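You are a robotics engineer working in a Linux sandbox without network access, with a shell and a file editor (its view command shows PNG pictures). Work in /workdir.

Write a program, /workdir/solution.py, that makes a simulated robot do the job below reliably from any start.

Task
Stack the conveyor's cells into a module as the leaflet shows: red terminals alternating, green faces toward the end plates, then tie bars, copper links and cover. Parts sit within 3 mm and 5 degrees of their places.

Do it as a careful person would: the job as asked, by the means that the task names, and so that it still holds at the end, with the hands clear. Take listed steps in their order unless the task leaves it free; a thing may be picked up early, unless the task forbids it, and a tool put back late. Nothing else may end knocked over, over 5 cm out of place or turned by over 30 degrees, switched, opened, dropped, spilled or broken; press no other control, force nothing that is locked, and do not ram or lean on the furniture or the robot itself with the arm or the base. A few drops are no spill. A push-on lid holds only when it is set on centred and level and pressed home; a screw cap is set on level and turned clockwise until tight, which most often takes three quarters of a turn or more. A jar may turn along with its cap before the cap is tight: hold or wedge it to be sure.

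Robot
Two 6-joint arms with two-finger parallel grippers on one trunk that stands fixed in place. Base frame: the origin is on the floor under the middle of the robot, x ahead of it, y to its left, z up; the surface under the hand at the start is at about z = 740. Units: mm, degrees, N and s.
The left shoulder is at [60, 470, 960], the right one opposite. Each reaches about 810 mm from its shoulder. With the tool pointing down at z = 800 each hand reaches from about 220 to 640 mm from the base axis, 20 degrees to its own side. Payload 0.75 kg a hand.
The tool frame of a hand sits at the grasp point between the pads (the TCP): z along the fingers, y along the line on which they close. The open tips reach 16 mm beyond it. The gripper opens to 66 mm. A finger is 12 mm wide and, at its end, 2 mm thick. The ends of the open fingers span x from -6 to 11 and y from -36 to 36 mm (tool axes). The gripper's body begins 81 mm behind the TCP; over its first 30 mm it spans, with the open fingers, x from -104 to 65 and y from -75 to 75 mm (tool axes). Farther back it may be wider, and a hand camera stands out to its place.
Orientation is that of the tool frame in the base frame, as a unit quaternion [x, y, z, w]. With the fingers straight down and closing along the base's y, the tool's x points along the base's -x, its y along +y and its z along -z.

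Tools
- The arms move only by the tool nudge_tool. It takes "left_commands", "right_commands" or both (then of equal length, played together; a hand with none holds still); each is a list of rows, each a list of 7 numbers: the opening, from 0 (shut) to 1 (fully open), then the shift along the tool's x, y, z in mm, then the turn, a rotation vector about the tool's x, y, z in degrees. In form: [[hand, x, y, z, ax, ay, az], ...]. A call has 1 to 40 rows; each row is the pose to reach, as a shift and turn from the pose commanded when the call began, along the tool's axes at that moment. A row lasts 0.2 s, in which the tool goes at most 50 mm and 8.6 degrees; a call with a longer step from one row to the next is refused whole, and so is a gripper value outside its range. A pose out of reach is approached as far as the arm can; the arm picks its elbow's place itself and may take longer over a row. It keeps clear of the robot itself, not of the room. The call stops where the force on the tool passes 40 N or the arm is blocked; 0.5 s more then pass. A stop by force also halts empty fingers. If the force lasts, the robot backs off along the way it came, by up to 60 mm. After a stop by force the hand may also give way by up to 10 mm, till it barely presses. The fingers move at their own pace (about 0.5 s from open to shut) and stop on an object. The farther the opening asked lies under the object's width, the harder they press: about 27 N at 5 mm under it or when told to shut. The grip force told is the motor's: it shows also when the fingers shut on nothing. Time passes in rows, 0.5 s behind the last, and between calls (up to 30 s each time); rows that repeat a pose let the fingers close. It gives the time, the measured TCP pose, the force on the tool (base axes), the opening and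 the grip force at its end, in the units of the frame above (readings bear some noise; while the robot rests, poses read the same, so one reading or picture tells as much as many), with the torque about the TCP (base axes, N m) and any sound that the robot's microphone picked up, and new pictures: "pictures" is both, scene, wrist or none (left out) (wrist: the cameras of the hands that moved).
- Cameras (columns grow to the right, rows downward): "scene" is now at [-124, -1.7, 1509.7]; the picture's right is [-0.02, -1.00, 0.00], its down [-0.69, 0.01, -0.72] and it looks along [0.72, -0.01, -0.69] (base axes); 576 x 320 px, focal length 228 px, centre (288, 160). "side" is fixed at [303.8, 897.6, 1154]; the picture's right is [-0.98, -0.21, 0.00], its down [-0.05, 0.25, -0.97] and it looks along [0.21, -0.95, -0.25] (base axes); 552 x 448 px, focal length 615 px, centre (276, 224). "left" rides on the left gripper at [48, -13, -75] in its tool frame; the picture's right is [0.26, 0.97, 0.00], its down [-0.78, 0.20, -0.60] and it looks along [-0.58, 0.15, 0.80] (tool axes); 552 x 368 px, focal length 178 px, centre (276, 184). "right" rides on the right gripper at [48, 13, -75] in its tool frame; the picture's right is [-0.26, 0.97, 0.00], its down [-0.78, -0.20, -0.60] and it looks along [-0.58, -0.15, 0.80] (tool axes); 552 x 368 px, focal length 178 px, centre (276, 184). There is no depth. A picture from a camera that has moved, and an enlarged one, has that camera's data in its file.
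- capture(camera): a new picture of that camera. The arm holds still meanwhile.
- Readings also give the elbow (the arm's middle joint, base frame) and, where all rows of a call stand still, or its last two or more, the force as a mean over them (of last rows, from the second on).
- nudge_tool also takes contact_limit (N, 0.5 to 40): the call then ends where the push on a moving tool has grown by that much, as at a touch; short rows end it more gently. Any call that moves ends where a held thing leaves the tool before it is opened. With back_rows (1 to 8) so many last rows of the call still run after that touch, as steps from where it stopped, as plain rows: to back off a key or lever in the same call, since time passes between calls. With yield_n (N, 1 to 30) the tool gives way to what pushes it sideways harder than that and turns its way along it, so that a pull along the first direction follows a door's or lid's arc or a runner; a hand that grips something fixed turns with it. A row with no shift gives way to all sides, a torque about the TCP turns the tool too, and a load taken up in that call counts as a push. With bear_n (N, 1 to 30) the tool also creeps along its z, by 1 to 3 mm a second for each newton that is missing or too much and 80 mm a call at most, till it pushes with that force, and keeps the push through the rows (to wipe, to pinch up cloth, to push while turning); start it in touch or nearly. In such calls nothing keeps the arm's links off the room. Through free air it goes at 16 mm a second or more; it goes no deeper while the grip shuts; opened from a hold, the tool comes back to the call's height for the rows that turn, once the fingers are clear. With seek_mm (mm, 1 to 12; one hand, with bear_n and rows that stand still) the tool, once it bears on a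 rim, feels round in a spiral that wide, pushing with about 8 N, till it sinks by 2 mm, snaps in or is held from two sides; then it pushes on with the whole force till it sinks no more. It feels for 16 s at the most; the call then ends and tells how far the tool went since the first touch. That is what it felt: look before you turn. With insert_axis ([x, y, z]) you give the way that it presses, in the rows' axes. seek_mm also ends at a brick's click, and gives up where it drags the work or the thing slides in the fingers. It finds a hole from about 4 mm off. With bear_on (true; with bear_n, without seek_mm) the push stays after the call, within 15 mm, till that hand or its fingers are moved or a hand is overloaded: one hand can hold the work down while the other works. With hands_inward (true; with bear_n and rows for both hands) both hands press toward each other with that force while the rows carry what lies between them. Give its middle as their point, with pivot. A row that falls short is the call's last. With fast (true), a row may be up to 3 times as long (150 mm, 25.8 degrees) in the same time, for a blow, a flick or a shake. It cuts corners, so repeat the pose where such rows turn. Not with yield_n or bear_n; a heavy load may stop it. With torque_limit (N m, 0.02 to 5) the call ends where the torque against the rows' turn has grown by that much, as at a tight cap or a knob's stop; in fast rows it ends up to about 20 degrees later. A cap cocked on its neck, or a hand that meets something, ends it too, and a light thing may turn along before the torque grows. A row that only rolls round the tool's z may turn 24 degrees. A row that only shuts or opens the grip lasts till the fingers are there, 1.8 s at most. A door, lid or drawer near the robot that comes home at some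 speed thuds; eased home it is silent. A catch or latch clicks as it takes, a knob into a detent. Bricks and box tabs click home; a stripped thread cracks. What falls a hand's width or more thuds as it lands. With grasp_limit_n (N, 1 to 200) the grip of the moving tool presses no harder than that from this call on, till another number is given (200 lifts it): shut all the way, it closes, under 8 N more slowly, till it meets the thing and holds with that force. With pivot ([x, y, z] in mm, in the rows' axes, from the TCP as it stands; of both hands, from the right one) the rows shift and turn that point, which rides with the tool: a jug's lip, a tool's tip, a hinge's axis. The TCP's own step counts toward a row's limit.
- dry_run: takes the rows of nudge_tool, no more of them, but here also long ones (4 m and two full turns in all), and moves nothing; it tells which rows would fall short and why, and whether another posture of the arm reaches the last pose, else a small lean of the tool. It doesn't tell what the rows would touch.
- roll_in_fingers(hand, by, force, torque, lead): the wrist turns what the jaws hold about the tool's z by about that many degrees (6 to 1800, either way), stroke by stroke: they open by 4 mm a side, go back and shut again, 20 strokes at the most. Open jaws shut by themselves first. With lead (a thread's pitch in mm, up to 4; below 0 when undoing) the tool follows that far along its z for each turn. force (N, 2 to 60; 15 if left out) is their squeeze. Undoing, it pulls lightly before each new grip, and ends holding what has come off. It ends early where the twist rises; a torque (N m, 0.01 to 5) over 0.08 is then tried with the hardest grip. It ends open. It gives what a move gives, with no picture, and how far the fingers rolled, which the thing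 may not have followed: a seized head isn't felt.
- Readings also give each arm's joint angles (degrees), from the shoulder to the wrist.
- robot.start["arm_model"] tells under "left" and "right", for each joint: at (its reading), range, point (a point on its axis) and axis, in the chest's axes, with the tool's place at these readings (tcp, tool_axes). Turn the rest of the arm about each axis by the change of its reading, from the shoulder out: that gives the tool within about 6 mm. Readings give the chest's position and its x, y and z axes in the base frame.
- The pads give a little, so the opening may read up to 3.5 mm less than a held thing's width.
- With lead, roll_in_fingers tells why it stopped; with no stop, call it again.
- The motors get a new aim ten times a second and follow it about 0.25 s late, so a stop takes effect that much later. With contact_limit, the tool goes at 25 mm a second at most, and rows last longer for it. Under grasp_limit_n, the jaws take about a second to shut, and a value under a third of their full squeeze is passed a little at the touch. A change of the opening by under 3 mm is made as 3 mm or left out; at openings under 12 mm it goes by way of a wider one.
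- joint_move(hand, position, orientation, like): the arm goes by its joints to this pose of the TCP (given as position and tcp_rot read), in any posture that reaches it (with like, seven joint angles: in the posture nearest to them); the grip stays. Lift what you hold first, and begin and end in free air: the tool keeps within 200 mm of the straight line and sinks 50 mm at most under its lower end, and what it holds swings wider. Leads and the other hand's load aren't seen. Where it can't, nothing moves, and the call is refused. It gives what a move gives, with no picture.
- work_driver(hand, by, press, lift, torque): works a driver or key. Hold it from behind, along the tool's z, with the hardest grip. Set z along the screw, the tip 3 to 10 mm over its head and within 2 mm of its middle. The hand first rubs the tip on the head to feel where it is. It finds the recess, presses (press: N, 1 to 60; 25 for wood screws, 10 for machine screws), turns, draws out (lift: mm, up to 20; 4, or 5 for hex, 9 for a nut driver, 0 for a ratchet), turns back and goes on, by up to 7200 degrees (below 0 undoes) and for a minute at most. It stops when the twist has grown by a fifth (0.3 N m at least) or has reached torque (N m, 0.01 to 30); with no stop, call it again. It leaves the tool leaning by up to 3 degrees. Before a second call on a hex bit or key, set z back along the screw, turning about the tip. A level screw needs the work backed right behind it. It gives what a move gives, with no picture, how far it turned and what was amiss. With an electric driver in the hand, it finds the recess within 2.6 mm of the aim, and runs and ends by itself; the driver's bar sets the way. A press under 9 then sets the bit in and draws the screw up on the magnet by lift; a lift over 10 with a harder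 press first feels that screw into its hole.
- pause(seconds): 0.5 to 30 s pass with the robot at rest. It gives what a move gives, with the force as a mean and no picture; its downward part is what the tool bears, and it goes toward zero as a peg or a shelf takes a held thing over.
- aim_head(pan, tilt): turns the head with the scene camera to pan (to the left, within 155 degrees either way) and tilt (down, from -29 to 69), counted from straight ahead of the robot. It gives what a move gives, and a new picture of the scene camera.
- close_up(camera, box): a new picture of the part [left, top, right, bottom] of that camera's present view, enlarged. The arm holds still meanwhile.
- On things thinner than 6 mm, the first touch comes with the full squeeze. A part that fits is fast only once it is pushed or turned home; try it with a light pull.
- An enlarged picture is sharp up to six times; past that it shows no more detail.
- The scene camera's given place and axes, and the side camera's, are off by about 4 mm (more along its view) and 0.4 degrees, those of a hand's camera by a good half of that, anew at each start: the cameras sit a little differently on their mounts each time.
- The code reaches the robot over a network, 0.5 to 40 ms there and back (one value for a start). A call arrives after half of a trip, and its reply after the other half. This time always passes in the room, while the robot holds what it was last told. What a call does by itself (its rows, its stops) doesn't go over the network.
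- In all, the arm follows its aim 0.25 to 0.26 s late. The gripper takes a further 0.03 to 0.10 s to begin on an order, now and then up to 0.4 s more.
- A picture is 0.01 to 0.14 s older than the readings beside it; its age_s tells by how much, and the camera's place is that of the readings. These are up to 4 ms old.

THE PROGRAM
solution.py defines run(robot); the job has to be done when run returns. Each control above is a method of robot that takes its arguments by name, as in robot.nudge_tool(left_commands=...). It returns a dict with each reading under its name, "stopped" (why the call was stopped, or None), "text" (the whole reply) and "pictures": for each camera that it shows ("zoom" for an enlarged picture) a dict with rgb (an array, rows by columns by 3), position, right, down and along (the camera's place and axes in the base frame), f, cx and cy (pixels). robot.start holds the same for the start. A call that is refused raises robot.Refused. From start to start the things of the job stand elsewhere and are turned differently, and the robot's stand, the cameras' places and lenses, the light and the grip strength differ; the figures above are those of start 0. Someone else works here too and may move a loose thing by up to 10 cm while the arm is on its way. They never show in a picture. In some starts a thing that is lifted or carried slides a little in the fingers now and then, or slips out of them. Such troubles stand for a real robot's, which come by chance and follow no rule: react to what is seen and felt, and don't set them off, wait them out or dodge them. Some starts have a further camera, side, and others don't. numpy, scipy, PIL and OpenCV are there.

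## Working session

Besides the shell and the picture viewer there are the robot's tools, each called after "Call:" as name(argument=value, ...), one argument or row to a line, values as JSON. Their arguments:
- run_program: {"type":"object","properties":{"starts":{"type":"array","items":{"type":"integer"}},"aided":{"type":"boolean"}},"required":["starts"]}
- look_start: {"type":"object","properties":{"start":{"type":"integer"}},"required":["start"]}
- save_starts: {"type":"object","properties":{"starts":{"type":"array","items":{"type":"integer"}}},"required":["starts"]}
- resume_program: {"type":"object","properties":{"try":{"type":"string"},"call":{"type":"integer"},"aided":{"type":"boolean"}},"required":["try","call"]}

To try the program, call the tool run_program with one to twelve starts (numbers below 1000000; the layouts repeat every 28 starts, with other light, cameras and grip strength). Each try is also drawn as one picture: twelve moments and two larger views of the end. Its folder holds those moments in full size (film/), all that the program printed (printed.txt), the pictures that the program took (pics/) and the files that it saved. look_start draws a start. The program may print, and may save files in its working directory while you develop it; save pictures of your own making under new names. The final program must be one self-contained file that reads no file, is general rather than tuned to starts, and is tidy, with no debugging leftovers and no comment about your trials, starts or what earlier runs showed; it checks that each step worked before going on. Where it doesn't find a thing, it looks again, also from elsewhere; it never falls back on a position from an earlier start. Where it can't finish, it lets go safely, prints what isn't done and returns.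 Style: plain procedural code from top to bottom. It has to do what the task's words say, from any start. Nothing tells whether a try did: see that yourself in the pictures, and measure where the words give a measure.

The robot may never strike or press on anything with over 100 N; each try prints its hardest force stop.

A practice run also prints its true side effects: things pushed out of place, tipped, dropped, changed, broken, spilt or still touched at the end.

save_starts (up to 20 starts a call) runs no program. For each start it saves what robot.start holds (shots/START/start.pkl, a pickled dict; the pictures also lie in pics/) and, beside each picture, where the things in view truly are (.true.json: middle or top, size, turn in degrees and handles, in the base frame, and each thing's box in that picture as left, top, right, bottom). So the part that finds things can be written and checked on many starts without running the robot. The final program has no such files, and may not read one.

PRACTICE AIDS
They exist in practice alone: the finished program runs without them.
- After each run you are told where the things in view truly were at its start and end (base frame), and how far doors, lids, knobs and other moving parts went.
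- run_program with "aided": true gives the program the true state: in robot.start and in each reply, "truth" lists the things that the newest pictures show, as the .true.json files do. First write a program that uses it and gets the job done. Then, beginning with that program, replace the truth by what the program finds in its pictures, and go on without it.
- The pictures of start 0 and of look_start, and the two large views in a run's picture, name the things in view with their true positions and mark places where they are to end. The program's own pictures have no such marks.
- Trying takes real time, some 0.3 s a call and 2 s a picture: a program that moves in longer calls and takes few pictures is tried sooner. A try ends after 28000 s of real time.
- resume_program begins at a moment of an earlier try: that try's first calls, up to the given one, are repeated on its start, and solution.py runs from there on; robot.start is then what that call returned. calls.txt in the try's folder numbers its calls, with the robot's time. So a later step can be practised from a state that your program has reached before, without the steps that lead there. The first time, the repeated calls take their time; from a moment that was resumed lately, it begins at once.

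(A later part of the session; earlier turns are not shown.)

View /workdir/runs/051_start176/film.png

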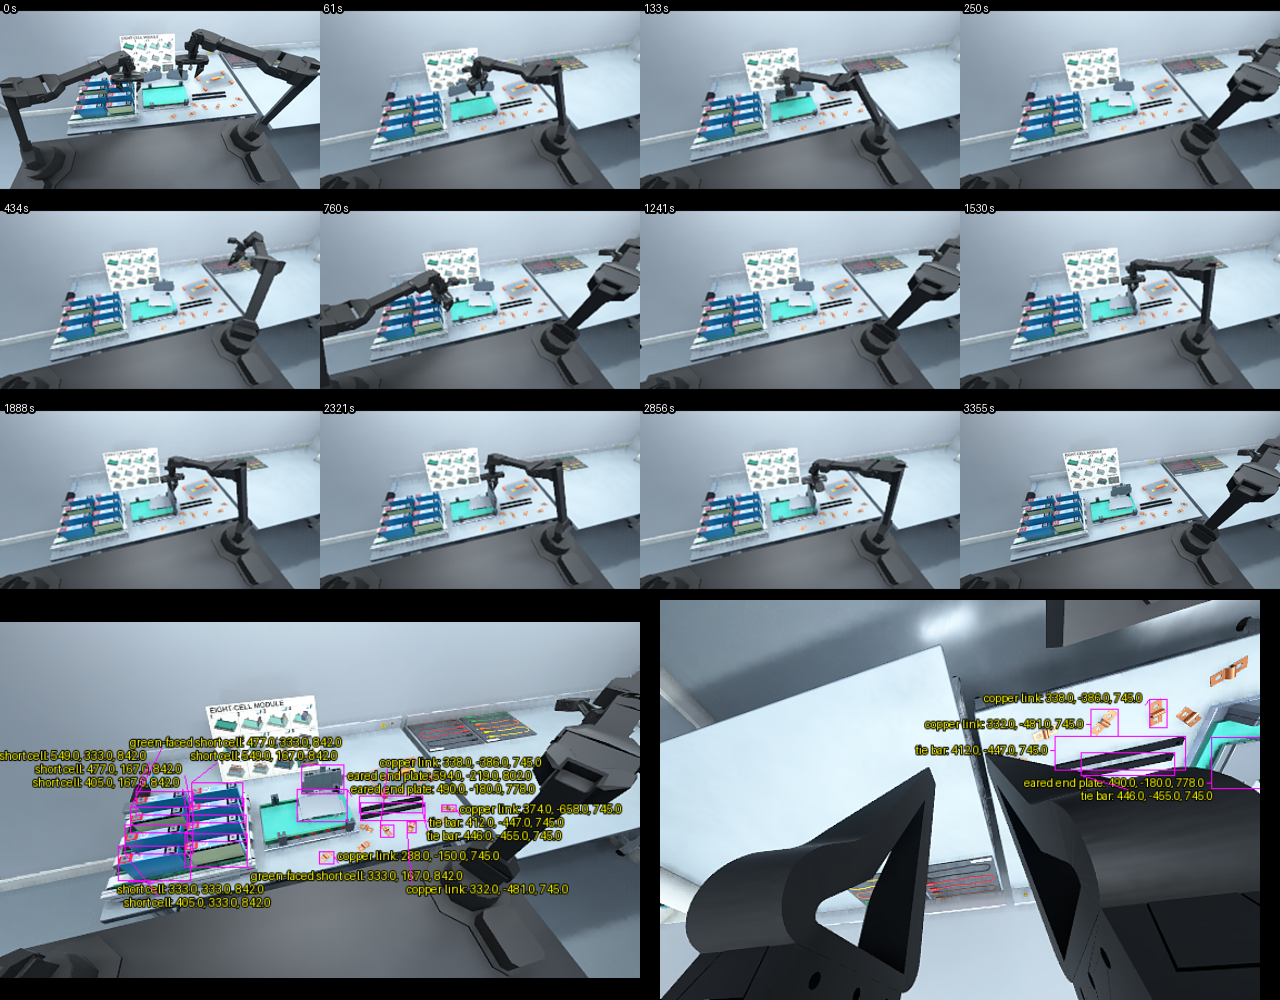

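View /workdir/runs/051_start178/film.png

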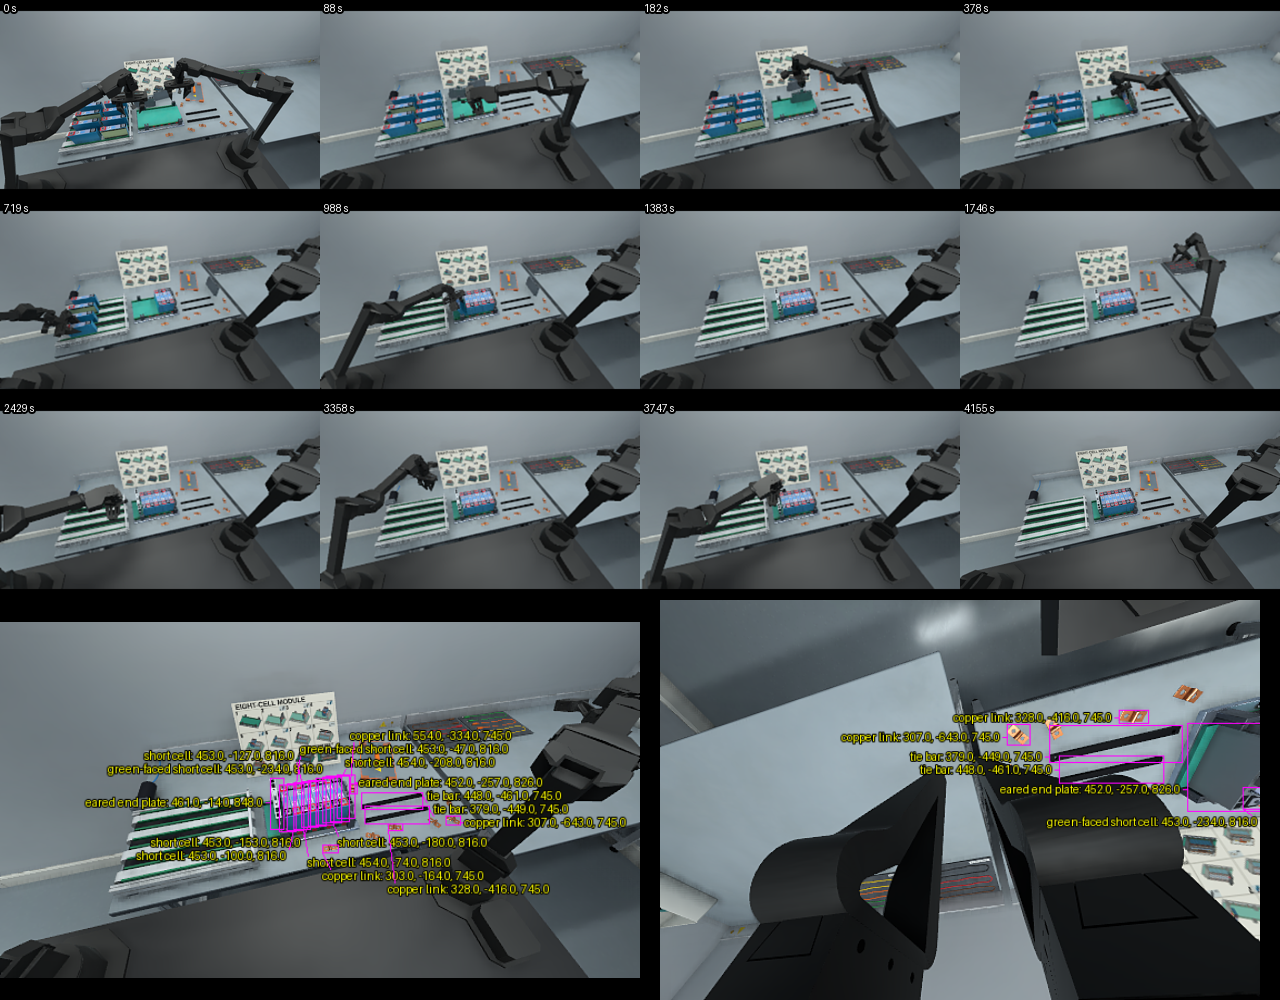

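```bash
cd /workdir && cat hand.py job.py
```

```text
from plan import *
# ---- Taking, carrying and seating a part ----

def level_under(job, T):
    """The height of what carries a part at this place: the conveyor, the stack, the fixture's floor, the cover's glass or the table."""
    x, y, _ = apply(inv(job.base.pose), T[:3, 3])
    if ((job.conveyor[0, :2] < (x, y)) & ((x, y) < job.conveyor[1, :2])).all():
        return BELT
    if abs(x) < 75 and -PLATE_Y - 9 < y < (min(len(job.stack), 10) - 5) * PITCH:
        return TABLE + FLOOR + 95
    on_glass = any((np.abs(apply(inv(cover.pose), T[:3, 3])[:2]) < COVER.body[-1, 1, :2]).all() for cover in loose(job, COVER))
    return TABLE + FLOOR * (on_glass or abs(x) < 75 and -145 < y < 175)

def loose(job, kind):
    return [thing for thing in job.things if thing.kind is kind and not thing.fixed]

def lose(job, thing):
    print('LOST', thing.kind.name, thing.pose[:3, 3])  #dbg
    job.things, job.lost, job.searched = apart_from(job.things, thing), apart_from(job.lost, thing) + [thing], False

def sight(job, arm, thing):
    """Measures a loose thing by the hand's camera. If it is not where it was thought to be, it is lost."""
    pic = wrist_picture(job, arm, outline(thing), 35)
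    cov = doubt(pic, thing.pose) + (spread(4, 3) if lean_of(thing.pose) > 1 else spread((3, 3, 1), 0.3, 3))
    T, share, _ = best_fit([pic], looks(thing.kind, thing.pose, thing.green), thing.pose, cov, solids(apart_from(job.things, thing)))
    print('  sight', round(share, 2), difference(T, thing.pose))  #dbg
    if share <= max(thing.kind.share, 0.55):
        job.misses.append(part(thing.kind, thing.pose))
        lose(job, thing)
        raise Mishap(f'the {thing.kind.name} is no longer there')
    thing.pose = T if lean_of(T) > 2 else upright(T, T[2, 3])

def play_in_grip(arm, *sizes):
    """Covariance of a held thing's pose, from how far it may shift along the tool's axes and turn about them at the pads.
    It may also slide down, and stay askew if it was taken so."""
    T = tool(arm)
    A = lever(arm.held.pose[:3, 3] - apply(T, (0, 0, 12))) @ np.kron(np.eye(2), T[:3, :3])
    return A @ np.diag(np.square(sizes)) @ A.T + spread((0, 0, 3), 0, 0.6 * min(arm.grasp.yaw, 15))

def sight_held(job, arm, pic):
    """Measures how the held thing lies in the fingers; if that agrees with how it was gripped, both count. Tells whether it was found."""
    thing, gripped = arm.held, tool(arm) @ arm.gripped
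    cov, others = play_in_grip(arm, 2, 1, 2, 0.3, 2.5, 1.2), solids(apart_from(job.things, thing))
    T, share, information = best_fit([pic], looks(thing.kind, gripped), gripped, cov, others)
    for drop in np.arange(0, max(overlap(thing.kind, inv(arm.grip)) - 12, 1), 10):
        if share < 0.72:
            wide = play_in_grip(arm, 6, 2, 6, 1, 12, 4)
            wider = best_fit([pic], looks(thing.kind, gripped), lifted(thing.pose, -drop), wide, others, 12)
            if wider[1] > share + 0.08:
                (T, share, information), cov = wider, wide
    if share < 0.8 * thing.kind.share:
        print('  held not seen', round(share, 2), arm.gap)  #dbg
        return False
    kept = play_in_grip(arm, 0.8, 1.5, 0.8, 0.4, 0.4, 1.8)
    miss, precision = difference(T, gripped), np.linalg.inv(2 * np.linalg.inv(information + np.linalg.inv(cov)) + kept)
    print('  held', round(share, 2), difference(inv(tool(arm)) @ T, arm.gripped), np.sqrt(np.diag(np.linalg.inv(information + np.linalg.inv(cov)))), round(miss @ precision @ miss), arm.gap)  #dbg
    if miss @ precision @ miss < 20:
        T = moved(gripped, kept @ precision @ miss)
    else:
        arm.gripped = inv(tool(arm)) @ T
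    thing.pose, arm.grip = T, inv(tool(arm)) @ T
    return True

def sight_module(job, arm, mates, points):
    """Finds the module by the hand's camera, which corrects the arm's place, and then each of the mates in it."""
    pic, fixed = wrist_picture(job, arm, points, 25), [thing for thing in job.things if thing.fixed]
    origin = job.base.pose
    T, share, _ = best_fit([pic], group(fixed, origin), origin, doubt(pic, origin), solids(apart_from(job.things, *fixed)))
    print('  module', round(share, 2), difference(T, origin))  #dbg
    if share > 0.4:
        pic['pose'], arm.offset = origin @ inv(T) @ pic['pose'], origin @ inv(T) @ arm.offset
        note(job, job.reply)
    for mate in mates:
        T, share, _ = fit([pic], mate.kind, mate.pose, spread((0.5, 0.5, 0.2), 0.3), solids(apart_from(job.things, mate)))
        print('  mate', round(share, 2), difference(T, mate.pose))  #dbg
        if share > 0.4:
            mate.pose = T
    return pic

def sink(job, arm, depth, wiggle=0):
    """Lowers the tool by the shoulder alone, which keeps it best in line. Tells how far it fell short.
    With a wiggle, the wrist circles and the tool rolls to and fro by so many degrees, so that a caught end finds its way in."""
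    height, step = tool(arm)[2, 3], np.eye(6)[1] * depth / -slopes(arm)[2, 1]
    rows = np.arange(1, 31 if wiggle else 5)
    swell = np.interp(rows, (0, 4, 8, 24, 30), (0, 0, 1, 1, 0)) * (wiggle > 0)
    waves = np.sin(2 * np.pi * (rows[:, None] / (6, 6, 6, 8, 8, 5) + (0, 0, 0, 0, 0.25, 0))) * (0, 0, 0, 0.65, 0.75, wiggle + PLAY[5])
    path = centres(arm, arm.q + np.outer(np.minimum(rows / (0.75 * len(rows)), 1), step))
    send(job, arm, np.vstack([path + np.sign(step) * PLAY + swell[:, None] * waves, path[-1]]))
    print('  sink', round(depth, 1), round(height - tool(arm)[2, 3], 1))  #dbg
    return depth - height + tool(arm)[2, 3]

def lower(job, arm, goal):
    """Brings the held thing down till it stands; on the conveyor it tries to either side of a rail. Tells whether it came to the goal's height."""
    in_lane = abs(goal[2, 3] - BELT) < 5

    def height():
        return arm.held.pose[2, 3] - goal[2, 3]
    for shift in (0, -3.5, 3.5)[:3 if in_lane else 1]:
        aim, stalls = goal @ pose(shift * Y) @ inv(arm.grip), 0
        if shift:
            glide(job, arm, lifted(tool(arm), 8), lifted(aim, 14), speed=50, learn=False)
        glide(job, arm, lifted(aim, 5))
        hunt(job, arm, lifted(aim, 4), goal[:3, 3], (1.5, 5, 2, 1, 1, 1) if goal[2, 3] > BELT - 5 else (5, 5, 2, 1, 1, 3), 4)
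        for _ in range(5):
            stalls += sink(job, arm, np.clip(height(), 1, 12) + 3) > 1.5
            if stalls > (height() > 4):
                break
        print('  set', difference(arm.held.pose, goal))  #dbg
        if not 4.5 < height() < 12:
            break
    return height() < 7

def let_go(job, arm, gap, distance):
    """Opens the fingers and draws them off. As they slide along a cell that stands on edge, they let it down toward its foot."""
    free = lifted(tool(arm), 20)
    if arm.held and arm.held.kind is CELL and not slipped(arm):
        free = rising(CELL, tool(arm) @ arm.grip)[5] @ backed(inv(arm.grip), overlap(CELL, inv(arm.grip)) - 7)
    arm.held = None
    set_gap(job, arm, gap)
    glide(job, arm, free, backed(free, distance), speed=70, learn=False)

def leave(job, arm, goal):
    """Lowers the held thing onto a spot close below and lets it go. A spot that proves to be taken is shunned from then on."""
    thing = arm.held
    if not lower(job, arm, goal):
        job.furniture.append((goal, np.array([((-10, -10, 0), (10, 10, thing.pose[2, 3] - goal[2, 3]))])))
        glide(job, arm, lifted(tool(arm), 20), learn=False)
        raise Mishap('the spot is taken')
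    thing.pose = upright(thing.pose, goal[2, 3])
    thing.stops.append(thing.pose)
    let_go(job, arm, arm.grasp.gap, 30)

def convey(job, arm, T, high=90):
    """Carries the held thing to where the tool is at T. A cell is looked at on the way, as it can slide far without leaving the fingers;
    one that has slid to the ground, or swung out of sight, is left there."""
    thing, grip, (room, legs) = arm.held, arm.grip, way_to(job, arm, T, high)

    def watch(q):
        if not sight_held(job, arm, wrist_picture(job, arm, outline(thing))):
            lose(job, thing)
            let_go(job, arm, arm.grasp.gap, 30)
            raise Mishap(f'the {thing.kind.name} has swung round in the fingers')
        drop = (apply(tool(arm, q) @ grip, thing.kind.boxes[0]) - apply(thing.pose, thing.kind.boxes[0]))[:, 2].max()
        print('  watch %.1f %.1f' % (drop, (tool(arm, q) - tool(arm))[2, 3]), thing.pose[:3, 3])  #dbg
        if drop > np.clip(room - 4, 8, 16):
            below = upright(thing.pose, level_under(job, thing.pose))
            if (thing.pose - below)[2, 3] < 4 and lean_of(thing.pose) < 6:
                leave(job, arm, below)
            raise Mishap(f'the {thing.kind.name} hangs too low')
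    follow(job, arm, legs, 110, watch=watch if thing.kind is CELL else None)

def give_up(job, arm):
    """Stands the hand's thing on whatever is below, unless it has slipped out already, and leaves it to be looked for."""
    thing = arm.held
    lose(job, thing)
    if not slipped(arm):
        attempt(lower, job, arm, upright(thing.pose, level_under(job, thing.pose)))
    let_go(job, arm, arm.grasp.width + thing.kind.ease, 30)

def pinch(job, arm, thing, grasp):
    """Brings the open fingers round a thing and shuts them."""
    arm.opening, expected, depth = grasp.gap / 66, thing.pose, max(overlap(thing.kind, grasp.hold) - 2, 25)
    travel(job, arm, backed(thing.pose @ grasp.reach, depth + 25))
    sight(job, arm, thing)
    need((np.abs(difference(thing.pose, expected)) < 10).all(), f'the {thing.kind.name} stands otherwise than thought')
    goal = thing.pose @ grasp.reach
    tips = apply(goal, (0, 0, 12))
    try:
        glide(job, arm, backed(goal, depth), backed(goal, 4))
        hunt(job, arm, backed(goal, 4), tips, (1.5, 1.5, 3, 1.5, 1.5, 1.5), 6)
        need(hunt(job, arm, goal, tips, (1.5, 1.5, 0.8, 1.5, 1.5, 1.5)) < 5, 'something is in the way of the fingers')
    except Mishap:
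        lose(job, thing)
        glide(job, arm, backed(tool(arm), depth + 25), learn=False)
        raise
    set_gap(job, arm, 0)

def lift(job, arm, thing, grasp, grip):
    """Lifts a pinched thing a little, which should lie at `grip` in the tool's frame."""
    arm.held, arm.grasp, arm.source, arm.grip, arm.gripped = thing, grasp, thing.pose, grip, grip
    need(not slipped(arm), 'the fingers have shut on nothing')
    glide(job, arm, lifted(tool(arm), 25), speed=60)
    if not sight_held(job, arm, wrist_picture(job, arm, outline(thing))):
        give_up(job, arm)
        raise Mishap(f'the {thing.kind.name} does not lie rightly in the fingers')
    if overlap(thing.kind, inv(arm.grip)) < overlap(thing.kind, inv(grip)) - 12:
        leave(job, arm, arm.source)
        raise Mishap(f'the {thing.kind.name} has slid in the fingers')

def take(job, arm, thing, grasp):
    pinch(job, arm, thing, grasp)
    miss = difference(inv(tool(arm)) @ thing.pose @ grasp.reach, pose())
    print('  gap', arm.gap, job.reply[arm.name + '_finger_force'], miss)  #dbg
    lift(job, arm, thing, grasp, moved(pose(), miss * (1, 0, 1, 0, 1, 0)) @ inv(grasp.hold))

def steady(job, arm, cell, grasp):
    """Brings a cell that is pinched by a stud to stand upright between two rails of the conveyor or across them, since it topples off a single one."""
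    arm.held, arm.grasp = cell, grasp
    arm.grip = arm.gripped = inv(tool(arm)) @ cell.pose
    for _ in range(5):
        sink(job, arm, 9)
        need(sight_held(job, arm, wrist_picture(job, arm, outline(cell))), 'the cell is not seen in the fingers')
        in_lane = cell.pose[2, 3] < BELT + 3
        leaning = abs(cell.pose[2, 1]) > (0.2 if in_lane else 0.08)
        goal = rising(CELL, cell.pose)[-1] if leaning else athwart(job, arm)
        print('  steady', cell.pose[:3, 3], cell.pose[2, :2], cell.pose[0, 0], difference(goal, cell.pose), arm.gap)  #dbg
        if not leaning and (in_lane or stretch(goal, cell.pose) < 10):
            break
        glide(job, arm, lifted(tool(arm), 4), *lifted(goal, (4, 0)) @ inv(arm.grip), speed=40, learn=False)

def tip_up(job, arm, thing, grasp, slip):
    if arm.gap < grasp.width - 3:
        job.misses.append(part(thing.kind, thing.pose))
        raise Mishap('the fingers have shut on nothing')
    stages = rising(thing.kind, thing.pose)
    poses, thing.pose = swing(stages, grasp.hold, slip), stages[-1]
    glide(job, arm, *poses[1:], speed=50, learn=False)
    hunt(job, arm, poses[-1], apply(poses[-1], (0, 0, 12)), (2, 2, 1.5, 3, 3, 3), 4)
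    print('  swung', arm.gap)  #dbg
    if thing.kind is CELL and level_under(job, thing.pose) == BELT:
        steady(job, arm, thing, grasp)

def stand_up(job, arm, thing, grasp, slip):
    """Tips a toppled thing back onto its foot. A plate is then lifted by its lug; a cell is left to be looked for."""
    pinch(job, arm, thing, grasp)
    print('  gap', arm.gap, difference(tool(arm), thing.pose @ grasp.hold))  #dbg
    if attempt(tip_up, job, arm, thing, grasp, slip) and thing.kind is PLATE:
        lift(job, arm, thing, grasp, inv(tool(arm)) @ thing.pose)
    else:
        thing.failures.append((arm.name, grasp.index))
        arm.held = None
        lose(job, thing)
        let_go(job, arm, grasp.gap, 30)

def set_down(job, arm, goal, dragged=False):
    """Stands the held thing on a free spot."""
    thing = arm.held
    if dragged:
        follow(job, arm, [slide(arm, arm.q, goal)], 50, learn=False)
        print('  slid', difference(thing.pose, goal), job.reply[arm.name + '_force'])  #dbg
    else:
        convey(job, arm, lifted(goal, 20) @ inv(arm.grip))
    sight_held(job, arm, wrist_picture(job, arm, outline(thing)))
    leave(job, arm, goal)

def mated(slot, seat, play):
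    """A seat that follows the pins, studs or lugs of its mates as they were last seen, but for the play on them."""
    if not slot.mates:
        return seat
    a, b = np.array([apply(mate.pose @ inv(mate.home), point) for mate, point in zip(slot.mates, slot.points)])
    swing = np.cross(unit(slot.points[1] - slot.points[0]), unit(b - a))[2]
    shift = ((a + b) / 2 - np.mean(slot.points, 0))[:2]
    return moved(seat, np.r_[shift - np.clip(shift, -play, play), 0, 0, 0, np.degrees(swing)])

def elbow_room(neighbour, along):
    """How far beyond its seat a cell is set down, as it slides toward its neighbour when it is let go."""
    return np.clip(0.7 - 0.5 * (neighbour.pose - neighbour.home)[:3, 3] @ along, -0.8, 1.4)

def inspect(job, arm, things):
    """Measures parts that stand in the module against the fixture, or against the full stack. Tells whether the first was found."""
    origin, fixed = job.base.pose, [job.base] + (job.stack if len(job.stack) >= 10 else [])
    pic = wrist_picture(job, arm, np.vstack([outline(job.base), outline(things[0])]), 5)
    T = best_fit([pic], group(fixed, origin), origin, doubt(pic, origin), solids(apart_from(job.things, *fixed)))[0]
    pic['pose'], shares = origin @ inv(T) @ pic['pose'], []
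    print('  base', difference(T, origin))  #dbg
    for thing in things:
        T, share, _ = best_fit([pic], looks(thing.kind, thing.pose), thing.pose, spread((1.5, 1.5, 0.1), 0.05, 1), solids(apart_from(job.things, thing)))
< truncated lines 268-327 >
...             print('  JAM', rise, above(rise))  #dbg
                look()
                return False
        push = 0
        for count in range(3 + (thing.kind is CELL)):
            hunt(job, arm, poised(goal(0, push, 0.6)), seat[:3, 3], slot.centring, 5)
            sink(job, arm, above(0) + 2.5)
            look()
            miss = difference(thing.pose, mated(slot, seat, 0.6))
            print('  down', miss)  #dbg
            if np.linalg.norm(miss[:2] / slot.centring[:2]) < 2.2:
                break
            push = -side / 4 * min(count * miss[:3] @ along, 5)
        return higher_end() < 5.5
    convey(job, arm, goal(top + 14, slot.aside * along), ceiling(top, 2))
    look()
    if slot.aside:
        glide(job, arm, goal(top + 14, side), high=ceiling(top, 0.7))
    for entry in slot.entries:
        if not any(enter(entry, count > 0) and (entry > slot.entries[-1] or centre()) for count in range(6)):
            glide(job, arm, goal(top + 4, side), speed=40, learn=False)
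            raise Mishap(f'the {thing.kind.name} does not go in')
    thing.pose = thing.home = min(slot.homes, key=lambda home: np.abs(home - seat).sum())
    let_go(job, arm, arm.grasp.width + thing.kind.ease, 90)
from find import *
# ---- The job ----

def tilted(home, angle):
    """A cell leaning away from its neighbour on its far edge, which leaves room for the finger between them."""
    edge = home[:3, 3] + 13.25 * Y
    return pose(edge, turn(-angle * X)) @ pose(-edge) @ home

def slots(job):
    """The module's places in the leaflet's order. A part meets its guides at the heights of the `entries`,
    is let go at one of the `seats` and comes to rest at one of the `homes`."""
    def slot(kind, place, yaw, entries, tolerance, centring, aside=0, holders=(), half=0, green=False):
        homes = [pose(place, turn(angle * Z)) for angle in ([yaw] if kind is CELL else [yaw, yaw + 180])]
        seats = [tilted(homes[0], angle) for angle in (8.5, 11, 14.5, 18, 21)] if kind is CELL else homes
        return SimpleNamespace(kind=kind, homes=job.base.pose @ homes, seats=job.base.pose @ seats, entries=entries, tolerance=tolerance, centring=centring,
                               aside=aside, green=green, holders=holders, points=apply(job.base.pose @ homes[0], [(-half, 0, 15), (half, 0, 15)]))
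    plates = [slot(PLATE, (0, side * PLATE_Y, FLOOR), 0, [POSTS], (1, 0.4, 1.2, 0.6, 0.6, 0.3), (0.6, 1.5, 1.5, 1.5, 1, 1), 12 * side) for side in (-1, 1)]
    cells = [slot(CELL, (0, (k - 3.5) * PITCH, FLOOR), 0 if k % 2 else 180, [POSTS, RAILS] if k == 7 else [RAILS], (0.4, 1.5, 1.2, 1, 0.5, 0.6),
                  (1, 0.45, 1.5, 1, 1, 0.5), 14, green=k in (0, 7)) for k in range(8)]
    bars = [slot(BAR, (x, 0, FLOOR + DECK), 90, [16], (0.4, 0.4, 1.2, 0.4, 1, 0.25), (0.6, 0.6, 1.5, 0.6, 1.5, 0.4), holders=(0, 9), half=PLATE_Y)
            for x in (26, -26)]
    links = [slot(LINK, (-56 if k % 2 else 56, (k - 3) * PITCH, FLOOR + 95.3), 90, [8.5], (0.5, 0.5, 1.2, 2, 2, 1.5), (0.55, 0.55, 1.5, 2, 2, 1.5),
                  holders=(k + 1, k + 2), half=PITCH / 2) for k in (6, 4, 2, 0, 5, 3, 1)]
    cover = slot(COVER, (0, 0, FLOOR + DECK - 1), 90, [13], (0.4, 0.4, 1.2, 0.4, 0.6, 0.25), (0.6, 0.6, 1.5, 0.6, 1, 0.4), holders=(0, 9), half=PLATE_Y)
    return [plates[0], *cells, plates[1], *bars, *links, cover]

def finished(job):
    """The cells and plates that are still to come, in their places."""
    return [part(slot.kind, slot.homes[0]) for slot in job.slots[len(job.stack):10]]

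def next_slot(job, thing):
    return next(slot for slot in job.slots[len(job.stack):] + job.slots if slot.kind is thing.kind and slot.green == thing.green)

def obstacle(boxes, T):
    return part(SimpleNamespace(body=np.array(boxes), boxes=np.array(boxes)), T)

def at_home(thing):
    miss = difference(thing.pose, thing.home)
    return np.hypot(*miss[:2]) < 2.7 and abs(miss[5]) < 4

def check(job, arm, thing, slot):
    """Makes sure that a part is in its place, by a second look if the first leaves doubt. One that can't be bettered stays."""
    things = [thing] + (job.stack[:-4:-1] if len(job.stack) < 10 else slot.mates)
    thing.stops.append(thing.home)
    seen = inspect(job, arm, things)
    if not (seen and at_home(thing)) and attempt(view_from, job, arm, thing.home[:3, 3], 0, 10, 0, 200):
        thing.pose = thing.home
        seen = inspect(job, arm, things)
    if not seen:
        lose(job, thing)
        raise Mishap(f'the {thing.kind.name} is not seen in its place')
    need(at_home(thing) or thing.kind is CELL or len(thing.failures) > 1 or plan(job, thing, slot, job.things).cost > 15,
         f'the {thing.kind.name} is off its place')

def carry(job, thing, leg, slot):
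    """Carries out a planned leg. A part that comes to its seat joins the stack if it is then seen to be in its place."""
    arm = leg.arm
    print('PLAN', desc(job, thing, leg), thing.kind.name, thing.pose[:3, 3])  #dbg
    if lean_of(thing.pose) > 12:
        review(job, thing, VIEWS[len(thing.failures) % 3])
    make_room(job, arm)
    if leg.grasp.index < 0:
        return stand_up(job, arm, thing, leg.grasp, leg.slip)
    take(job, arm, thing, leg.grasp)
    if np.abs(difference(arm.grip, inv(leg.grasp.hold))[3:]).max() > 4:
        leg = plan(job, thing, *leg.task)
        need(leg.cost < np.inf, f'there is no way on for the {thing.kind.name} as it lies in the fingers')
        print('ANEW', desc(job, thing, leg))  #dbg
    if not leg.last:
        return set_down(job, arm, leg.goal, leg.dragged)
    insert(job, arm, slot, leg.goal)
    check(job, arm, thing, slot)
    thing.fixed = True
    job.stack.append(thing)
    print(f'Part {len(job.stack)} of {len(job.slots)} is in its place: {thing.kind.name}.')

def put_aside(job, arm):
    """Empties a hand: on a free spot, else where its thing was taken from, else right below."""
    if arm.held and not slipped(arm):
        leg = plan(job, arm.held, next_slot(job, arm.held), job.things, [job.base])
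        if leg.cost < np.inf and not leg.dragged:
            attempt(set_down, job, arm, leg.goal)
    if arm.held and not slipped(arm):
        attempt(set_down, job, arm, arm.source)
    if arm.held:
        attempt(give_up, job, arm)

def transfer(job, thing, leg, slot=None):
    """Tries a leg; then it empties the hand and looks for what is lost."""
    if not attempt(carry, job, thing, leg, slot):
        print('FAILED')  #dbg
        thing.failures.append((leg.arm.name, leg.grasp.index))
    put_aside(job, leg.arm)
    leg.arm.offset = pose()
    if not job.searched:
        search(job)

def intrudes(thing, rooms):
    return hidden(thing.pose[:3, 3] + 900 * Z, outline(thing), solids(rooms)).any()

def move_aside(job, thing, rooms):
    """Moves a loose thing away if it reaches into one of the rooms. Tells whether it went about that."""
    later = [job.base] + ([] if thing.kind is CELL else finished(job))
    if not intrudes(thing, rooms) or (leg := plan(job, thing, next_slot(job, thing), job.things, later, rooms)).cost == np.inf:
        return False
    transfer(job, thing, leg)
    return True

def clear_way(job, thing, slot, cost):
    """Moves one of the loose things aside that lie in a slot, or that bar an easier way of a thing to it: links or, if there is no way at all, any.
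    If they only bar a later leg of the only way, the thing makes the first. Tells whether anything was moved."""
    others = [other for other in apart_from(job.things, thing) if not other.fixed]
    if any(move_aside(job, other, [obstacle(thing.kind.body + [[-8], [8]], slot.seats[0])]) for other in others):
        return True
    for least, kinds in (np.inf if thing.kind is LINK else 12, [LINK]), (np.inf, [LINK, CELL]), (np.inf, [kind for kind, _ in PARTS]):
        movable = [other for other in others if any(other.kind is kind for kind in kinds)]
        if cost < least or (easier := plan(job, thing, slot, apart_from(job.things, *movable))).cost >= cost - 2:
            continue
        rooms = [obstacle(thing.kind.body + [[-22], [22]], moved(easier.goal, share * difference(thing.pose, easier.goal))) for share in np.linspace(0, 1, 8)]
        ends = [rooms[0], rooms[-1]][:1 + (cost == np.inf)]
        rooms += [obstacle(boxes + [[-20], [20]], thing.pose @ easier.grasp.reach) for boxes in (HAND_BOXES, np.array([((0, -20, -70), (0, 20, 0))]))]
        barring = [(other, rooms if other.kind.hinges else ends) for other in movable]
        if any(move_aside(job, *bar) for bar in barring):
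            return True
        if cost == np.inf and not easier.last and not any(intrudes(*bar) for bar in barring):
            transfer(job, thing, easier)
            return True
    return False

def outlook(job, thing, slot):
    """The least cost of a part for a slot that follows the cells, and its first leg if that is best made before they come.
    The table before the stack stays free for the cells."""
    stack, front = finished(job)[:-1 if slot.kind is PLATE else None], obstacle([((-300, -100, 0), (100, 200, 5))], job.base.pose)
    waiting = plan(job, thing, slot, apart_from(job.things, *loose(job, CELL)) + stack).cost
    leg = plan(job, thing, slot, job.things, stack + [front]) if waiting > 9 else None
    print('  outlook', thing.kind.name, round(waiting, 1), leg and round(leg.cost, 1))  #dbg
    return (leg.cost, leg) if leg and leg.cost < waiting - 1 else (waiting, None)

def prepare(job):
    """Brings forward the parts that the stack of cells would shut off."""
    for slot in job.slots[9], job.slots[10], job.slots[12], job.slots[-1]:
        for thing in loose(job, slot.kind):
            for _ in range(4):
                if job.lost or not (leg := outlook(job, thing, slot)[1]):
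                    break
                transfer(job, thing, leg)

def choose(job, slot):
    """The loose part for a slot, and its first leg: one that is under way or near if it is easy to fetch, else the easiest.
    A cell is best not lifted over the one before it in its lane. The first end plate is the one that would lose most by waiting."""
    front, choices = job.base.pose[:2, 3] - (150, 0), []
    for thing in sorted(loose(job, slot.kind), key=lambda thing: (not thing.stops, np.linalg.norm(thing.pose[:2, 3] - front))):
        if thing.green == slot.green and not (job.stack and choices and choices[-1][0] < 15):
            leg = plan(job, thing, slot, job.things)
            behind = any((np.abs((thing.pose - cell.pose)[:3, 3] - (0, 170, 0)) < (30, 90, 10)).all() for cell in loose(job, CELL))
            choices.append((leg.cost + 10 * behind - (0 if job.stack else min(outlook(job, thing, job.slots[9])[0], 200)), thing, leg))
    return min(choices, key=lambda choice: choice[0], default=[None] * 3)[1:]

def raise_fallen(job):
    """Stands up one of the loose parts that lean or lie on their side. Tells whether it went about that."""
    for thing in job.things:
        if not thing.fixed and abs(thing.pose[2, 1]) > 0.2 and len(thing.failures) < 6 and (leg := plan_rise(job, thing)).cost < np.inf:
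            transfer(job, thing, leg)
            if not job.lost:
                attempt(review, job, thing, VIEWS[0])
            return True
    return False

def fill(job, slot):
    """Brings the part that is easiest to fetch to a slot, trying anew after mishaps. Tells whether it is seated."""
    slot.mates, count = [job.stack[k] for k in slot.holders], len(job.stack)
    for view in VIEWS * 2:
        if not job.searched or not any(thing.green == slot.green for thing in loose(job, slot.kind)):
            search(job)
        if raise_fallen(job):
            continue
        thing, leg = choose(job, slot)
        if not thing or slot.kind is CELL and job.greens < 2:
            return False
        if clear_way(job, thing, slot, leg.cost):
            continue
        if leg.cost < np.inf:
            transfer(job, thing, leg, slot)
        else:
            print('NO PLAN', thing.kind.name, thing.pose[:3, 3])  #dbg
            attempt(review, job, thing, view)
        if len(job.stack) > count:
            return True
    return False

def get_ready(job):
    """Clears the view, finds the parts and measures the arms against them."""
    for arm in job.arms:
        jump(job, arm, arm.q - (0, 10, -4, 0, 0, 0))
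        arm.parked = jump(job, arm, reading_for(arm, park_pose(arm)))
        attempt(park, job, arm)
    need(any(survey(job, pan, tilt) for pan, tilt in ((-14, 48), (10, 44), (-38, 44))), 'the fixture and the cells are not seen')
    cells, job.slots = loose(job, CELL), slots(job)
    job.searched = not wanting(job)
    mark(job, 'seen')  #dbg
    if LAST < 0: return  #dbg
    marks = [(cells, pose(np.mean([cell.pose[:3, 3] for cell in cells], 0))), ([job.base], job.base.pose)]
    for arm, order in zip(job.arms, (marks, marks[::-1])):
        need(any(calibrate(job, arm, *mark) for mark in order), f'the {arm.name} camera does not show enough')

def build(job):
    """Fills the slots in their order."""
    for slot in job.slots[len(job.stack):]:
        if len(job.stack) >= LAST: return  #dbg
        mark(job, 's%d' % len(job.stack))  #dbg
        if len(job.stack) == 1:
            prepare(job)
            mark(job, 'p')  #dbg
        need(fill(job, slot), f'no {slot.kind.name} could be put in its place')

def run(robot):
    arms = [new_arm(hand, as_picture(robot.start['pictures'][hand])) for hand in SIDE]
    job = SimpleNamespace(robot=robot, arms=arms, things=[], furniture=[(pose(), np.array([ROBOT_DECK]))], stack=[], misses=[])
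    mark(job, 'start')  #dbg
    note(job, robot.start)
    if not attempt(get_ready, job):
        print('Not done: nothing was stacked.')
        return
    go_on(job)  #dbg
def go_on(job):  #dbg
    if not attempt(build, job):
        print('Not done, as these parts are missing:', ', '.join(slot.kind.name for slot in job.slots[len(job.stack):]))
    for arm in job.arms:
        put_aside(job, arm)
        attempt(park, job, arm)
LAST = 20  #dbg
def desc(job,thing,leg):  #dbg
    if leg.grasp.index<0: return 'RISE %s c%.0f h%d slip %d'%(leg.arm.name[0],leg.cost,leg.grasp.index,leg.slip)  #dbg
    qa=reading_for(leg.arm,thing.pose@leg.grasp.reach); qb=reading_for(leg.arm,leg.goal@leg.grasp.hold); w=thing.kind.weight  #dbg
    lean=np.degrees(np.arccos(-leg.grasp.hold[2,2])); ask=np.linalg.norm(rotvec((inv(leg.grasp.hold)@leg.grasp.reach)[:3,:3]))  #dbg
    return '%s c%.0f '%(leg.arm.name[0],leg.cost)+'DRAG'*leg.dragged+('D%.0f'%(overlap(CELL,leg.grasp.hold)-12) if thing.kind is CELL else '')+'L%.0f%s%s q%.0f%s>%.0f%s%s'%(lean,'x' if not leg.grasp.seats else '','a%.0f'%ask if ask>1 else '',qa[1],'H'*int(too_heavy(qa,w+.5)),qb[1],'H'*int(too_heavy(qb,w+.5)),('t%.0f/%.0f'%(np.degrees(np.arccos(leg.goal[2,2])),qb[2]) if thing.kind is CELL else '') if leg.last else '(%.0f,%.0f,%.0f)'%tuple(leg.goal[:3,3]-job.base.pose[:3,3]))  #dbg
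```

```bash
cd /workdir && sed -n 255,335p hand.py | grep -v '#dbg'; grep -v '#dbg' find.py
```

```text
def elbow_room(neighbour, along):
    """How far beyond its seat a cell is set down, as it slides toward its neighbour when it is let go."""
    return np.clip(0.7 - 0.5 * (neighbour.pose - neighbour.home)[:3, 3] @ along, -0.8, 1.4)

def inspect(job, arm, things):
    """Measures parts that stand in the module against the fixture, or against the full stack. Tells whether the first was found."""
    origin, fixed = job.base.pose, [job.base] + (job.stack if len(job.stack) >= 10 else [])
    pic = wrist_picture(job, arm, np.vstack([outline(job.base), outline(things[0])]), 5)
    T = best_fit([pic], group(fixed, origin), origin, doubt(pic, origin), solids(apart_from(job.things, *fixed)))[0]
    pic['pose'], shares = origin @ inv(T) @ pic['pose'], []
    for thing in things:
        T, share, _ = best_fit([pic], looks(thing.kind, thing.pose), thing.pose, spread((1.5, 1.5, 0.1), 0.05, 1), solids(apart_from(job.things, thing)))
        shares.append(share)
        if share > 0.45:
            thing.pose = T
    return shares[0] > 0.45

def insert(job, arm, slot, seat):
    """Brings the held thing over its seat, lowers it till it has entered, centres it there and leaves it."""
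    thing, along = arm.held, job.base.pose[:3, 1]
    side, top = 4 * along * (thing.kind is CELL), slot.entries[0]
    if thing.kind is CELL:
        seat = pose(along * elbow_room(job.stack[-1], along)) @ seat

    def goal(rise, shift=0, play=0):
        return pose(rise * Z + shift) @ mated(slot, seat, play) @ inv(arm.grip)

    def above(rise):
        return (tool(arm) - goal(rise))[2, 3]

    def poised(T):
        """The pose from which the shoulder alone lowers the tool to T."""
        need(strain(reading_for(arm, T)) < 4, f'as the {thing.kind.name} lies in the fingers, its seat is out of reach')
        return tool(arm, reading_for(arm, T) + np.eye(6)[1] * 2 / slopes(arm)[2, 1])

    def look():
        points = [outline(thing), apply(seat, thing.kind.edges[::5, :3])] + [outline(job.base)] * (len(job.stack) < 2)
        pic = sight_module(job, arm, slot.mates, np.vstack(points))
        need(sight_held(job, arm, pic), f'the {thing.kind.name} is not seen in the fingers')

    def higher_end():
        ends = np.outer((-1, 1), X) * thing.kind.boxes[0, 1, 0]
        return (apply(thing.pose, ends) - apply(seat, ends))[:, 2].max()

    def ceiling(entry, margin):
        q = reading_for(arm, goal(entry + 2))
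        return q[1] - margin if too_heavy(q, load(arm) + 1) else 90

    def enter(entry, again):
        mouth, depth = seat[:3, 3] + entry * Z, min(entry - 2, 7)
        glide(job, arm, goal(entry + 4, side), speed=50, learn=not again, high=ceiling(entry, 0.7))
        for _ in range(3):
            aim = poised(goal(entry, side))
            before = reading_for(arm, aim)
            hunt(job, arm, aim, mouth, slot.tolerance, 8)
            look()
            if np.linalg.norm(difference(poised(goal(entry, side)), tool(arm, before))[:3]) < 1.5:
                break
        hunt(job, arm, poised(goal(entry, side)), mouth, slot.tolerance)
        sink(job, arm, above(entry - depth), np.degrees(2.5 / thing.kind.edges[:, 0].max()) * (again or thing.kind is PLATE))
        if thing.kind is PLATE:
            look()
        return above(entry) < -0.5 * depth and (thing.kind is not PLATE or higher_end() < entry - 4)

    def centre():
        for rise in np.arange(2.5, above(0) - 2.5, 11)[::-1]:
            glide(job, arm, goal(rise), speed=40, learn=False)
            if above(rise) > 6:
                look()
                return False
        push = 0
        for count in range(3 + (thing.kind is CELL)):
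            hunt(job, arm, poised(goal(0, push, 0.6)), seat[:3, 3], slot.centring, 5)
            sink(job, arm, above(0) + 2.5)
            look()
            miss = difference(thing.pose, mated(slot, seat, 0.6))
from hand import *
# ---- Surveying the table, and searching for what is lost ----

PARTS = ((CELL, 8), (PLATE, 2), (COVER, 1), (BAR, 2), (LINK, 7))
VIEWS = [(0, 0, 0, 220), (60, 25, 0, 200), (120, 10, 20, 200), (60, 0, -20, 180), (0, 35, 0, 260), (-60, 10, 20, 200), (-120, 20, -20, 200), (-60, 0, 0, 260)]
ATTITUDES = [((0, 0), (0, 0)), ((0, 0), (-50, 50)), ((-50, -8), (-12, 12)), ((8, 50), (-12, 12)), ((-100, -65), (-20, 20)), ((65, 100), (-20, 20)),
             ((-90, -90), (0, 0)), ((90, 90), (0, 0))]
DICE = np.random.default_rng(2)

def nearest_arm(job, point):
    return min(job.arms, key=lambda arm: np.linalg.norm(shoulder(arm.name) - point))

def view_from(job, arm, middle, yaw, lean, roll, height):
    """Takes the hand to where its camera looks down on a point."""
    out = unit((middle - shoulder(arm.name)) * [1, 1, 0])
    R = turn(lean * np.cross(out, Z) + roll * out) @ turn((yaw + np.degrees(np.arctan2(out[1], out[0]))) * Z) @ DOWN
    ray = R @ (-0.3, 0, 1)
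    T = pose(middle + ray * (max(middle[2] + height, TABLE + 260) - middle[2]) / ray[2] - R @ MOUNT[arm.name][:3, 3], R)
    T[2, 3] = max(T[2, 3], TABLE + 205)
    poses = pose(np.outer(np.arange(0, 200, 8), -out)) @ T
    easy = strain(reading_for(arm, poses)) < -4
    need(easy.any(), 'the viewpoint is out of reach')
    make_room(job, arm)
    travel(job, arm, poses[easy.argmax()])

def calibrate(job, arm, things, origin):
    """Finds the arm's errors from pictures of things whose places are known. Tells whether enough of them served."""
    model, sights = group(things, origin), []
    corners = apply(origin, model.edges[::10, :3])

    def misses(error):
        return np.concatenate([error / ERRORS] + [root @ difference(seen, camera(arm, q, error)) for q, seen, root in sights])
    for view in VIEWS:
        if not attempt(view_from, job, arm, np.r_[corners[:, :2].mean(0), np.median(corners[:, 2])], *view):
            continue
        pic = wrist_picture(job, arm, corners, 30)
        fitted, share, information = best_fit([pic], model, origin, doubt(pic, origin), solids(apart_from(job.things, *things)))
        if share > 0.5:
            A = lever(origin[:3, 3] - pic['pose'][:3, 3])
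            cov = np.linalg.inv(A.T @ information @ A + 1e-4 * np.eye(6)) + spread(0.3, 0.1)
            sights.append((arm.q, origin @ inv(fitted) @ pic['pose'], np.linalg.cholesky(np.linalg.inv(cov)).T))
            result = least_squares(misses, arm.error, loss='soft_l1', f_scale=2)
            arm.error, arm.spread = result.x, np.linalg.inv(result.jac.T @ result.jac)
    return len(sights) >= 3

def overview(job):
    return scene_pictures(job, apply(job.base.pose, [(0, 390, 100), (50, 0, 20), (30, -400, 0)]), 850)

def work_area(job):
    return job.base.pose[:2, 3] - (260, 700), job.base.pose[:2, 3] + (380, 700)

def mark_green(job, pics):
    """Takes the two cells whose sides have shown the most green for the green ones."""
    for cell, pic in product(loose(job, CELL), pics):
        points, eye = apply(cell.pose, list(product((-50, -25, 0, 25, 50), [14], (55, 65, 74)))), pic['pose'][:3, 3]
        if unit(eye - points[0]) @ cell.pose[:3, 1] > 0.25:
            cell.olive = max(cell.olive, (colour_at([pic], points, COLOURS.index('olive')) * ~hidden(eye, points, solids(job.things))).mean())
    cells = sorted((thing for thing in job.things + job.lost if thing.kind is CELL), key=lambda cell: -cell.olive)
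    for rank, cell in enumerate(cells):
        cell.green = rank < 2 and cell.olive > 0.3
    job.greens = sum(cell.green for cell in cells)

def survey(job, pan, tilt):
    """Finds the fixture and the parts by the scene camera. Tells whether it saw the fixture and the conveyor's cells."""
    job.scene = {**as_picture(job.robot.aim_head(pan=pan, tilt=tilt)['pictures']['scene']), 'doubt': spread(5, 0.4)}
    job.things, job.lost = detect([job.scene], BASE, TABLE, ((150, -800), (900, 600)), 1), []
    if not job.things:
        return False
    base = job.base = job.things[0]
    pics = scene_pictures(job, [base.pose[:3, 3] + (0, 15, 20)], 450)
    T = best_fit(pics, BASE, base.pose, doubt(pics[0], base.pose))[0]
    base.pose, base.fixed = upright(T, TABLE), True
    job.scene.update(pose=base.pose @ inv(T) @ job.scene['pose'], doubt=spread(1, 0.08))
    pics = overview(job)
    for kind, count in PARTS:
        found = detect(pics, kind, BELT if kind is CELL else TABLE, work_area(job), count, job.things)
        job.things += found
        job.lost += [part(kind, base.pose @ pose((200, -100, 0))) for _ in range(count - len(found))]
    if len(loose(job, CELL)) < 5:
        return False
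    mark_green(job, pics)
    furnish(job, loose(job, CELL))
    return True

def furnish(job, cells):
    """Marks out the conveyor with its end stop, the leaflet behind the parts, and the free table top."""
    frame = job.base.pose
    belt = apply(inv(frame), np.vstack([outline(cell) for cell in cells]))
    parts = apply(inv(frame), np.vstack([outline(thing) for thing in job.things if thing.kind is not CELL]))
    back = max(parts[parts[:, 1] > -200, 0].max(), 230)
    leaflet = [((back + 10 + x, -220, 0), (back + 40 + x, 320, 1.5 * x)) for x in range(0, 200, 10)]
    lo, hi = job.conveyor = np.array([belt.min(0) - (45, 32, 50), np.r_[belt.max(0)[:2] + (45, 60), belt[:, 2].min() + 8]])
    job.furniture.append((frame, np.array([job.conveyor, (lo, (hi[0], lo[1] + 28, hi[2] + 12))] + leaflet)))
    row = [cell.pose[1, 3] for cell in cells]
    lanes = [cell.pose @ pose((x, 0, 0), turn(yaw * Z)) for cell in cells for x in range(-75, 76, 25) for yaw in (0, 180)]
    job.lanes = np.array([lane for lane in lanes if min(row) - 5 < lane[1, 3] < max(row) + 5])
    xs = np.arange(-112, -300, -3)
    uv = np.rint(project(job.scene, apply(frame, list(product(xs, range(-300, 101, 20), [0]))))).astype(int).clip(0, 2 * job.scene['centre'].astype(int))
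    shade = np.median(job.scene['smooth'][uv[:, 1], uv[:, 0]].sum(1).reshape(len(xs), -1), 1)
    job.table = np.array([(xs[(shade[2:] - shade[:-2]).argmin()] + 12, parts[:, 1].min()), (back, hi[1])])

def discredit(job, kind, T):
    """What the merit of a find loses because a close look has shown no such thing there."""
    return 0.2 * sum(miss.kind is kind and np.linalg.norm((miss.pose - T)[:3, 3]) < 12 for miss in job.misses)

def regain(job, thing, T):
    thing.pose, thing.merit, job.things, job.lost = T, 1, job.things + [thing], apart_from(job.lost, thing)

def resting_place(pics, bare, kind, guess, roll, pitch, ground):
    """The pose round a guess, rolled and pitched within ranges and resting on a height map, at which a thing best covers its colours."""
    points, (lo, hi) = shell(kind.boxes[:1], 30), np.transpose([roll, pitch])
    steps = np.c_[DICE.normal(size=(5000, 3)) * 50, DICE.uniform(lo, hi, (5000, 2))]
    for _ in range(8):
        steps[:, 3:] = steps[:, 3:].clip(lo, hi)
        rotations = turn(steps[:, 2:3] * Z) @ guess[:3, :3] @ turn(steps[:, 4:] * Y)
        poses = tipped(kind, pose(guess[:3, 3] + steps[:, :3] * (1, 1, 0), rotations), steps[:, 3])
        poses = pose(-np.outer(headroom(ground, poses, points), Z)) @ poses
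        heights = poses[:, 2] @ np.r_[points.mean(0), 1]
        order = np.argsort((np.linalg.norm(steps[:, :3], axis=1) + heights) / 1500 - coverage(bare, kind, poses) - 0.3 * marking(pics, kind, poses))[:24]
        steps = np.vstack([steps[order], np.repeat(steps[order], 20, 0) + DICE.normal(size=(480, 5)) * (0.4 * steps[order].std(0) + 1)])
    return poses[order[0]]

def track_down(job, pics, thing):
    """Looks for a lost thing round its last place: standing level or on a step or, if it is tall, leaning or toppled to either side."""
    kind, others, ground = thing.kind, solids(job.things), cv2.erode(relief(job, job.things)[0], np.ones((11, 11)))
    bare, below, finds = [unexplained(pic, kind, others[1:]) for pic in pics], upright(thing.pose, level_under(job, thing.pose)), []
    places = [resting_place(pics, bare, kind, below, *ranges, ground) for ranges in ATTITUDES[:None if kind.hinges else 2]]
    starts = [(upright(T, level_under(job, T)), 0.3, size) for T, size in ((below, 20), (places[0], 8))]
    starts += [(T, 5, 6) for T in [below, thing.pose] + places[:6]] + [(T, 0.5, 8) for T in places[6:]]
    for start, play, size in starts:
        T = best_fit(pics, looks(kind, start, thing.green), start, spread((size, size, play), play, size), others)[0]
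        fits = [fit(pics, looks(kind, T, thing.green), T, spread((3, 3, play / 2), play / 2, 2), others) for T in (T, T @ pose(rotation=turn(180 * Z)))]
        T, share, _ = max(fits, key=lambda result: result[1] + 0.1 * (looks(kind, result[0], thing.green) is GREEN_FACE_UP))
        sunk = np.clip(level_under(job, T) - T[2, 3] - 2, 0, 8)
        share += 0.07 * (play < 1) + 0.15 * (kind is CELL) * marking(pics, kind, T[None])[0] - 0.03 * sunk - discredit(job, kind, T)
        finds.append((share, coverage(bare, kind, T[None])[0], T))
    fullest = max(0.4, *(covered for _, covered, _ in finds))
    merit, T = max(((share * min(covered / fullest + 0.3, 1), T) for share, covered, T in finds), key=lambda find: find[0])
    if merit > max(kind.share, 0.55) + 0.05 and not any(other.kind is kind and same(kind, other.pose, T) for other in job.things):
        regain(job, thing, T if lean_of(T) > 2 else upright(T, T[2, 3]))

def recognise(job, pics):
    """Gives the lost parts the places at which the pictures show new things of their kinds."""
    for thing in job.lost:
        if thing.merit:
            track_down(job, pics, thing)
    for (kind, _), level in product(PARTS, (TABLE, BELT, TABLE + FLOOR, TABLE + FLOOR + 95)):
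        count = sum(thing.kind is kind for thing in job.lost)
        for new in detect(pics, kind, level, work_area(job), count + 1, job.things) if count else ():
            lost = [thing for thing in job.lost if thing.kind is kind]
            if lost and abs(level_under(job, new.pose) - level) < 5 and new.merit - discredit(job, kind, new.pose) > 0.9 * kind.share:
                regain(job, min(lost, key=lambda thing: np.linalg.norm(thing.pose[:2, 3] - new.pose[:2, 3])), new.pose)
    mark_green(job, pics)

def review(job, thing, view):
    """Takes a close look at a loose thing from above."""
    arm = nearest_arm(job, thing.pose[:3, 3])
    view_from(job, arm, thing.pose[:3, 3], *view)
    sight(job, arm, thing)

def wanting(job):
    return bool(job.lost) or job.greens < 2

def search(job):
    """Looks for lost parts and for the green faces: by the scene camera and by the hands' cameras from several sides, in turns."""
    job.searched, places = True, apply(job.base.pose, list(product((200, -100), (-350, -100, 150, 400), [0])))
    for view in VIEWS[::2]:
        if not wanting(job):
            break
        for arm in job.arms:
            attempt(park, job, arm)
        recognise(job, overview(job) + scene_pictures(job, [thing.pose[:3, 3] for thing in job.lost if thing.merit], 450))
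        hint = upright(job.lost[-1].pose, TABLE)[:3, 3] if job.lost else job.lanes[:, :3, 3].mean(0)
        for middle in sorted([hint, *places], key=lambda place: np.linalg.norm(place - hint)):
            arm = nearest_arm(job, middle)
            if wanting(job) and attempt(view_from, job, arm, middle, *view[:3], 300):
                recognise(job, [wrist_picture(job, arm, middle[None], 600)])
```

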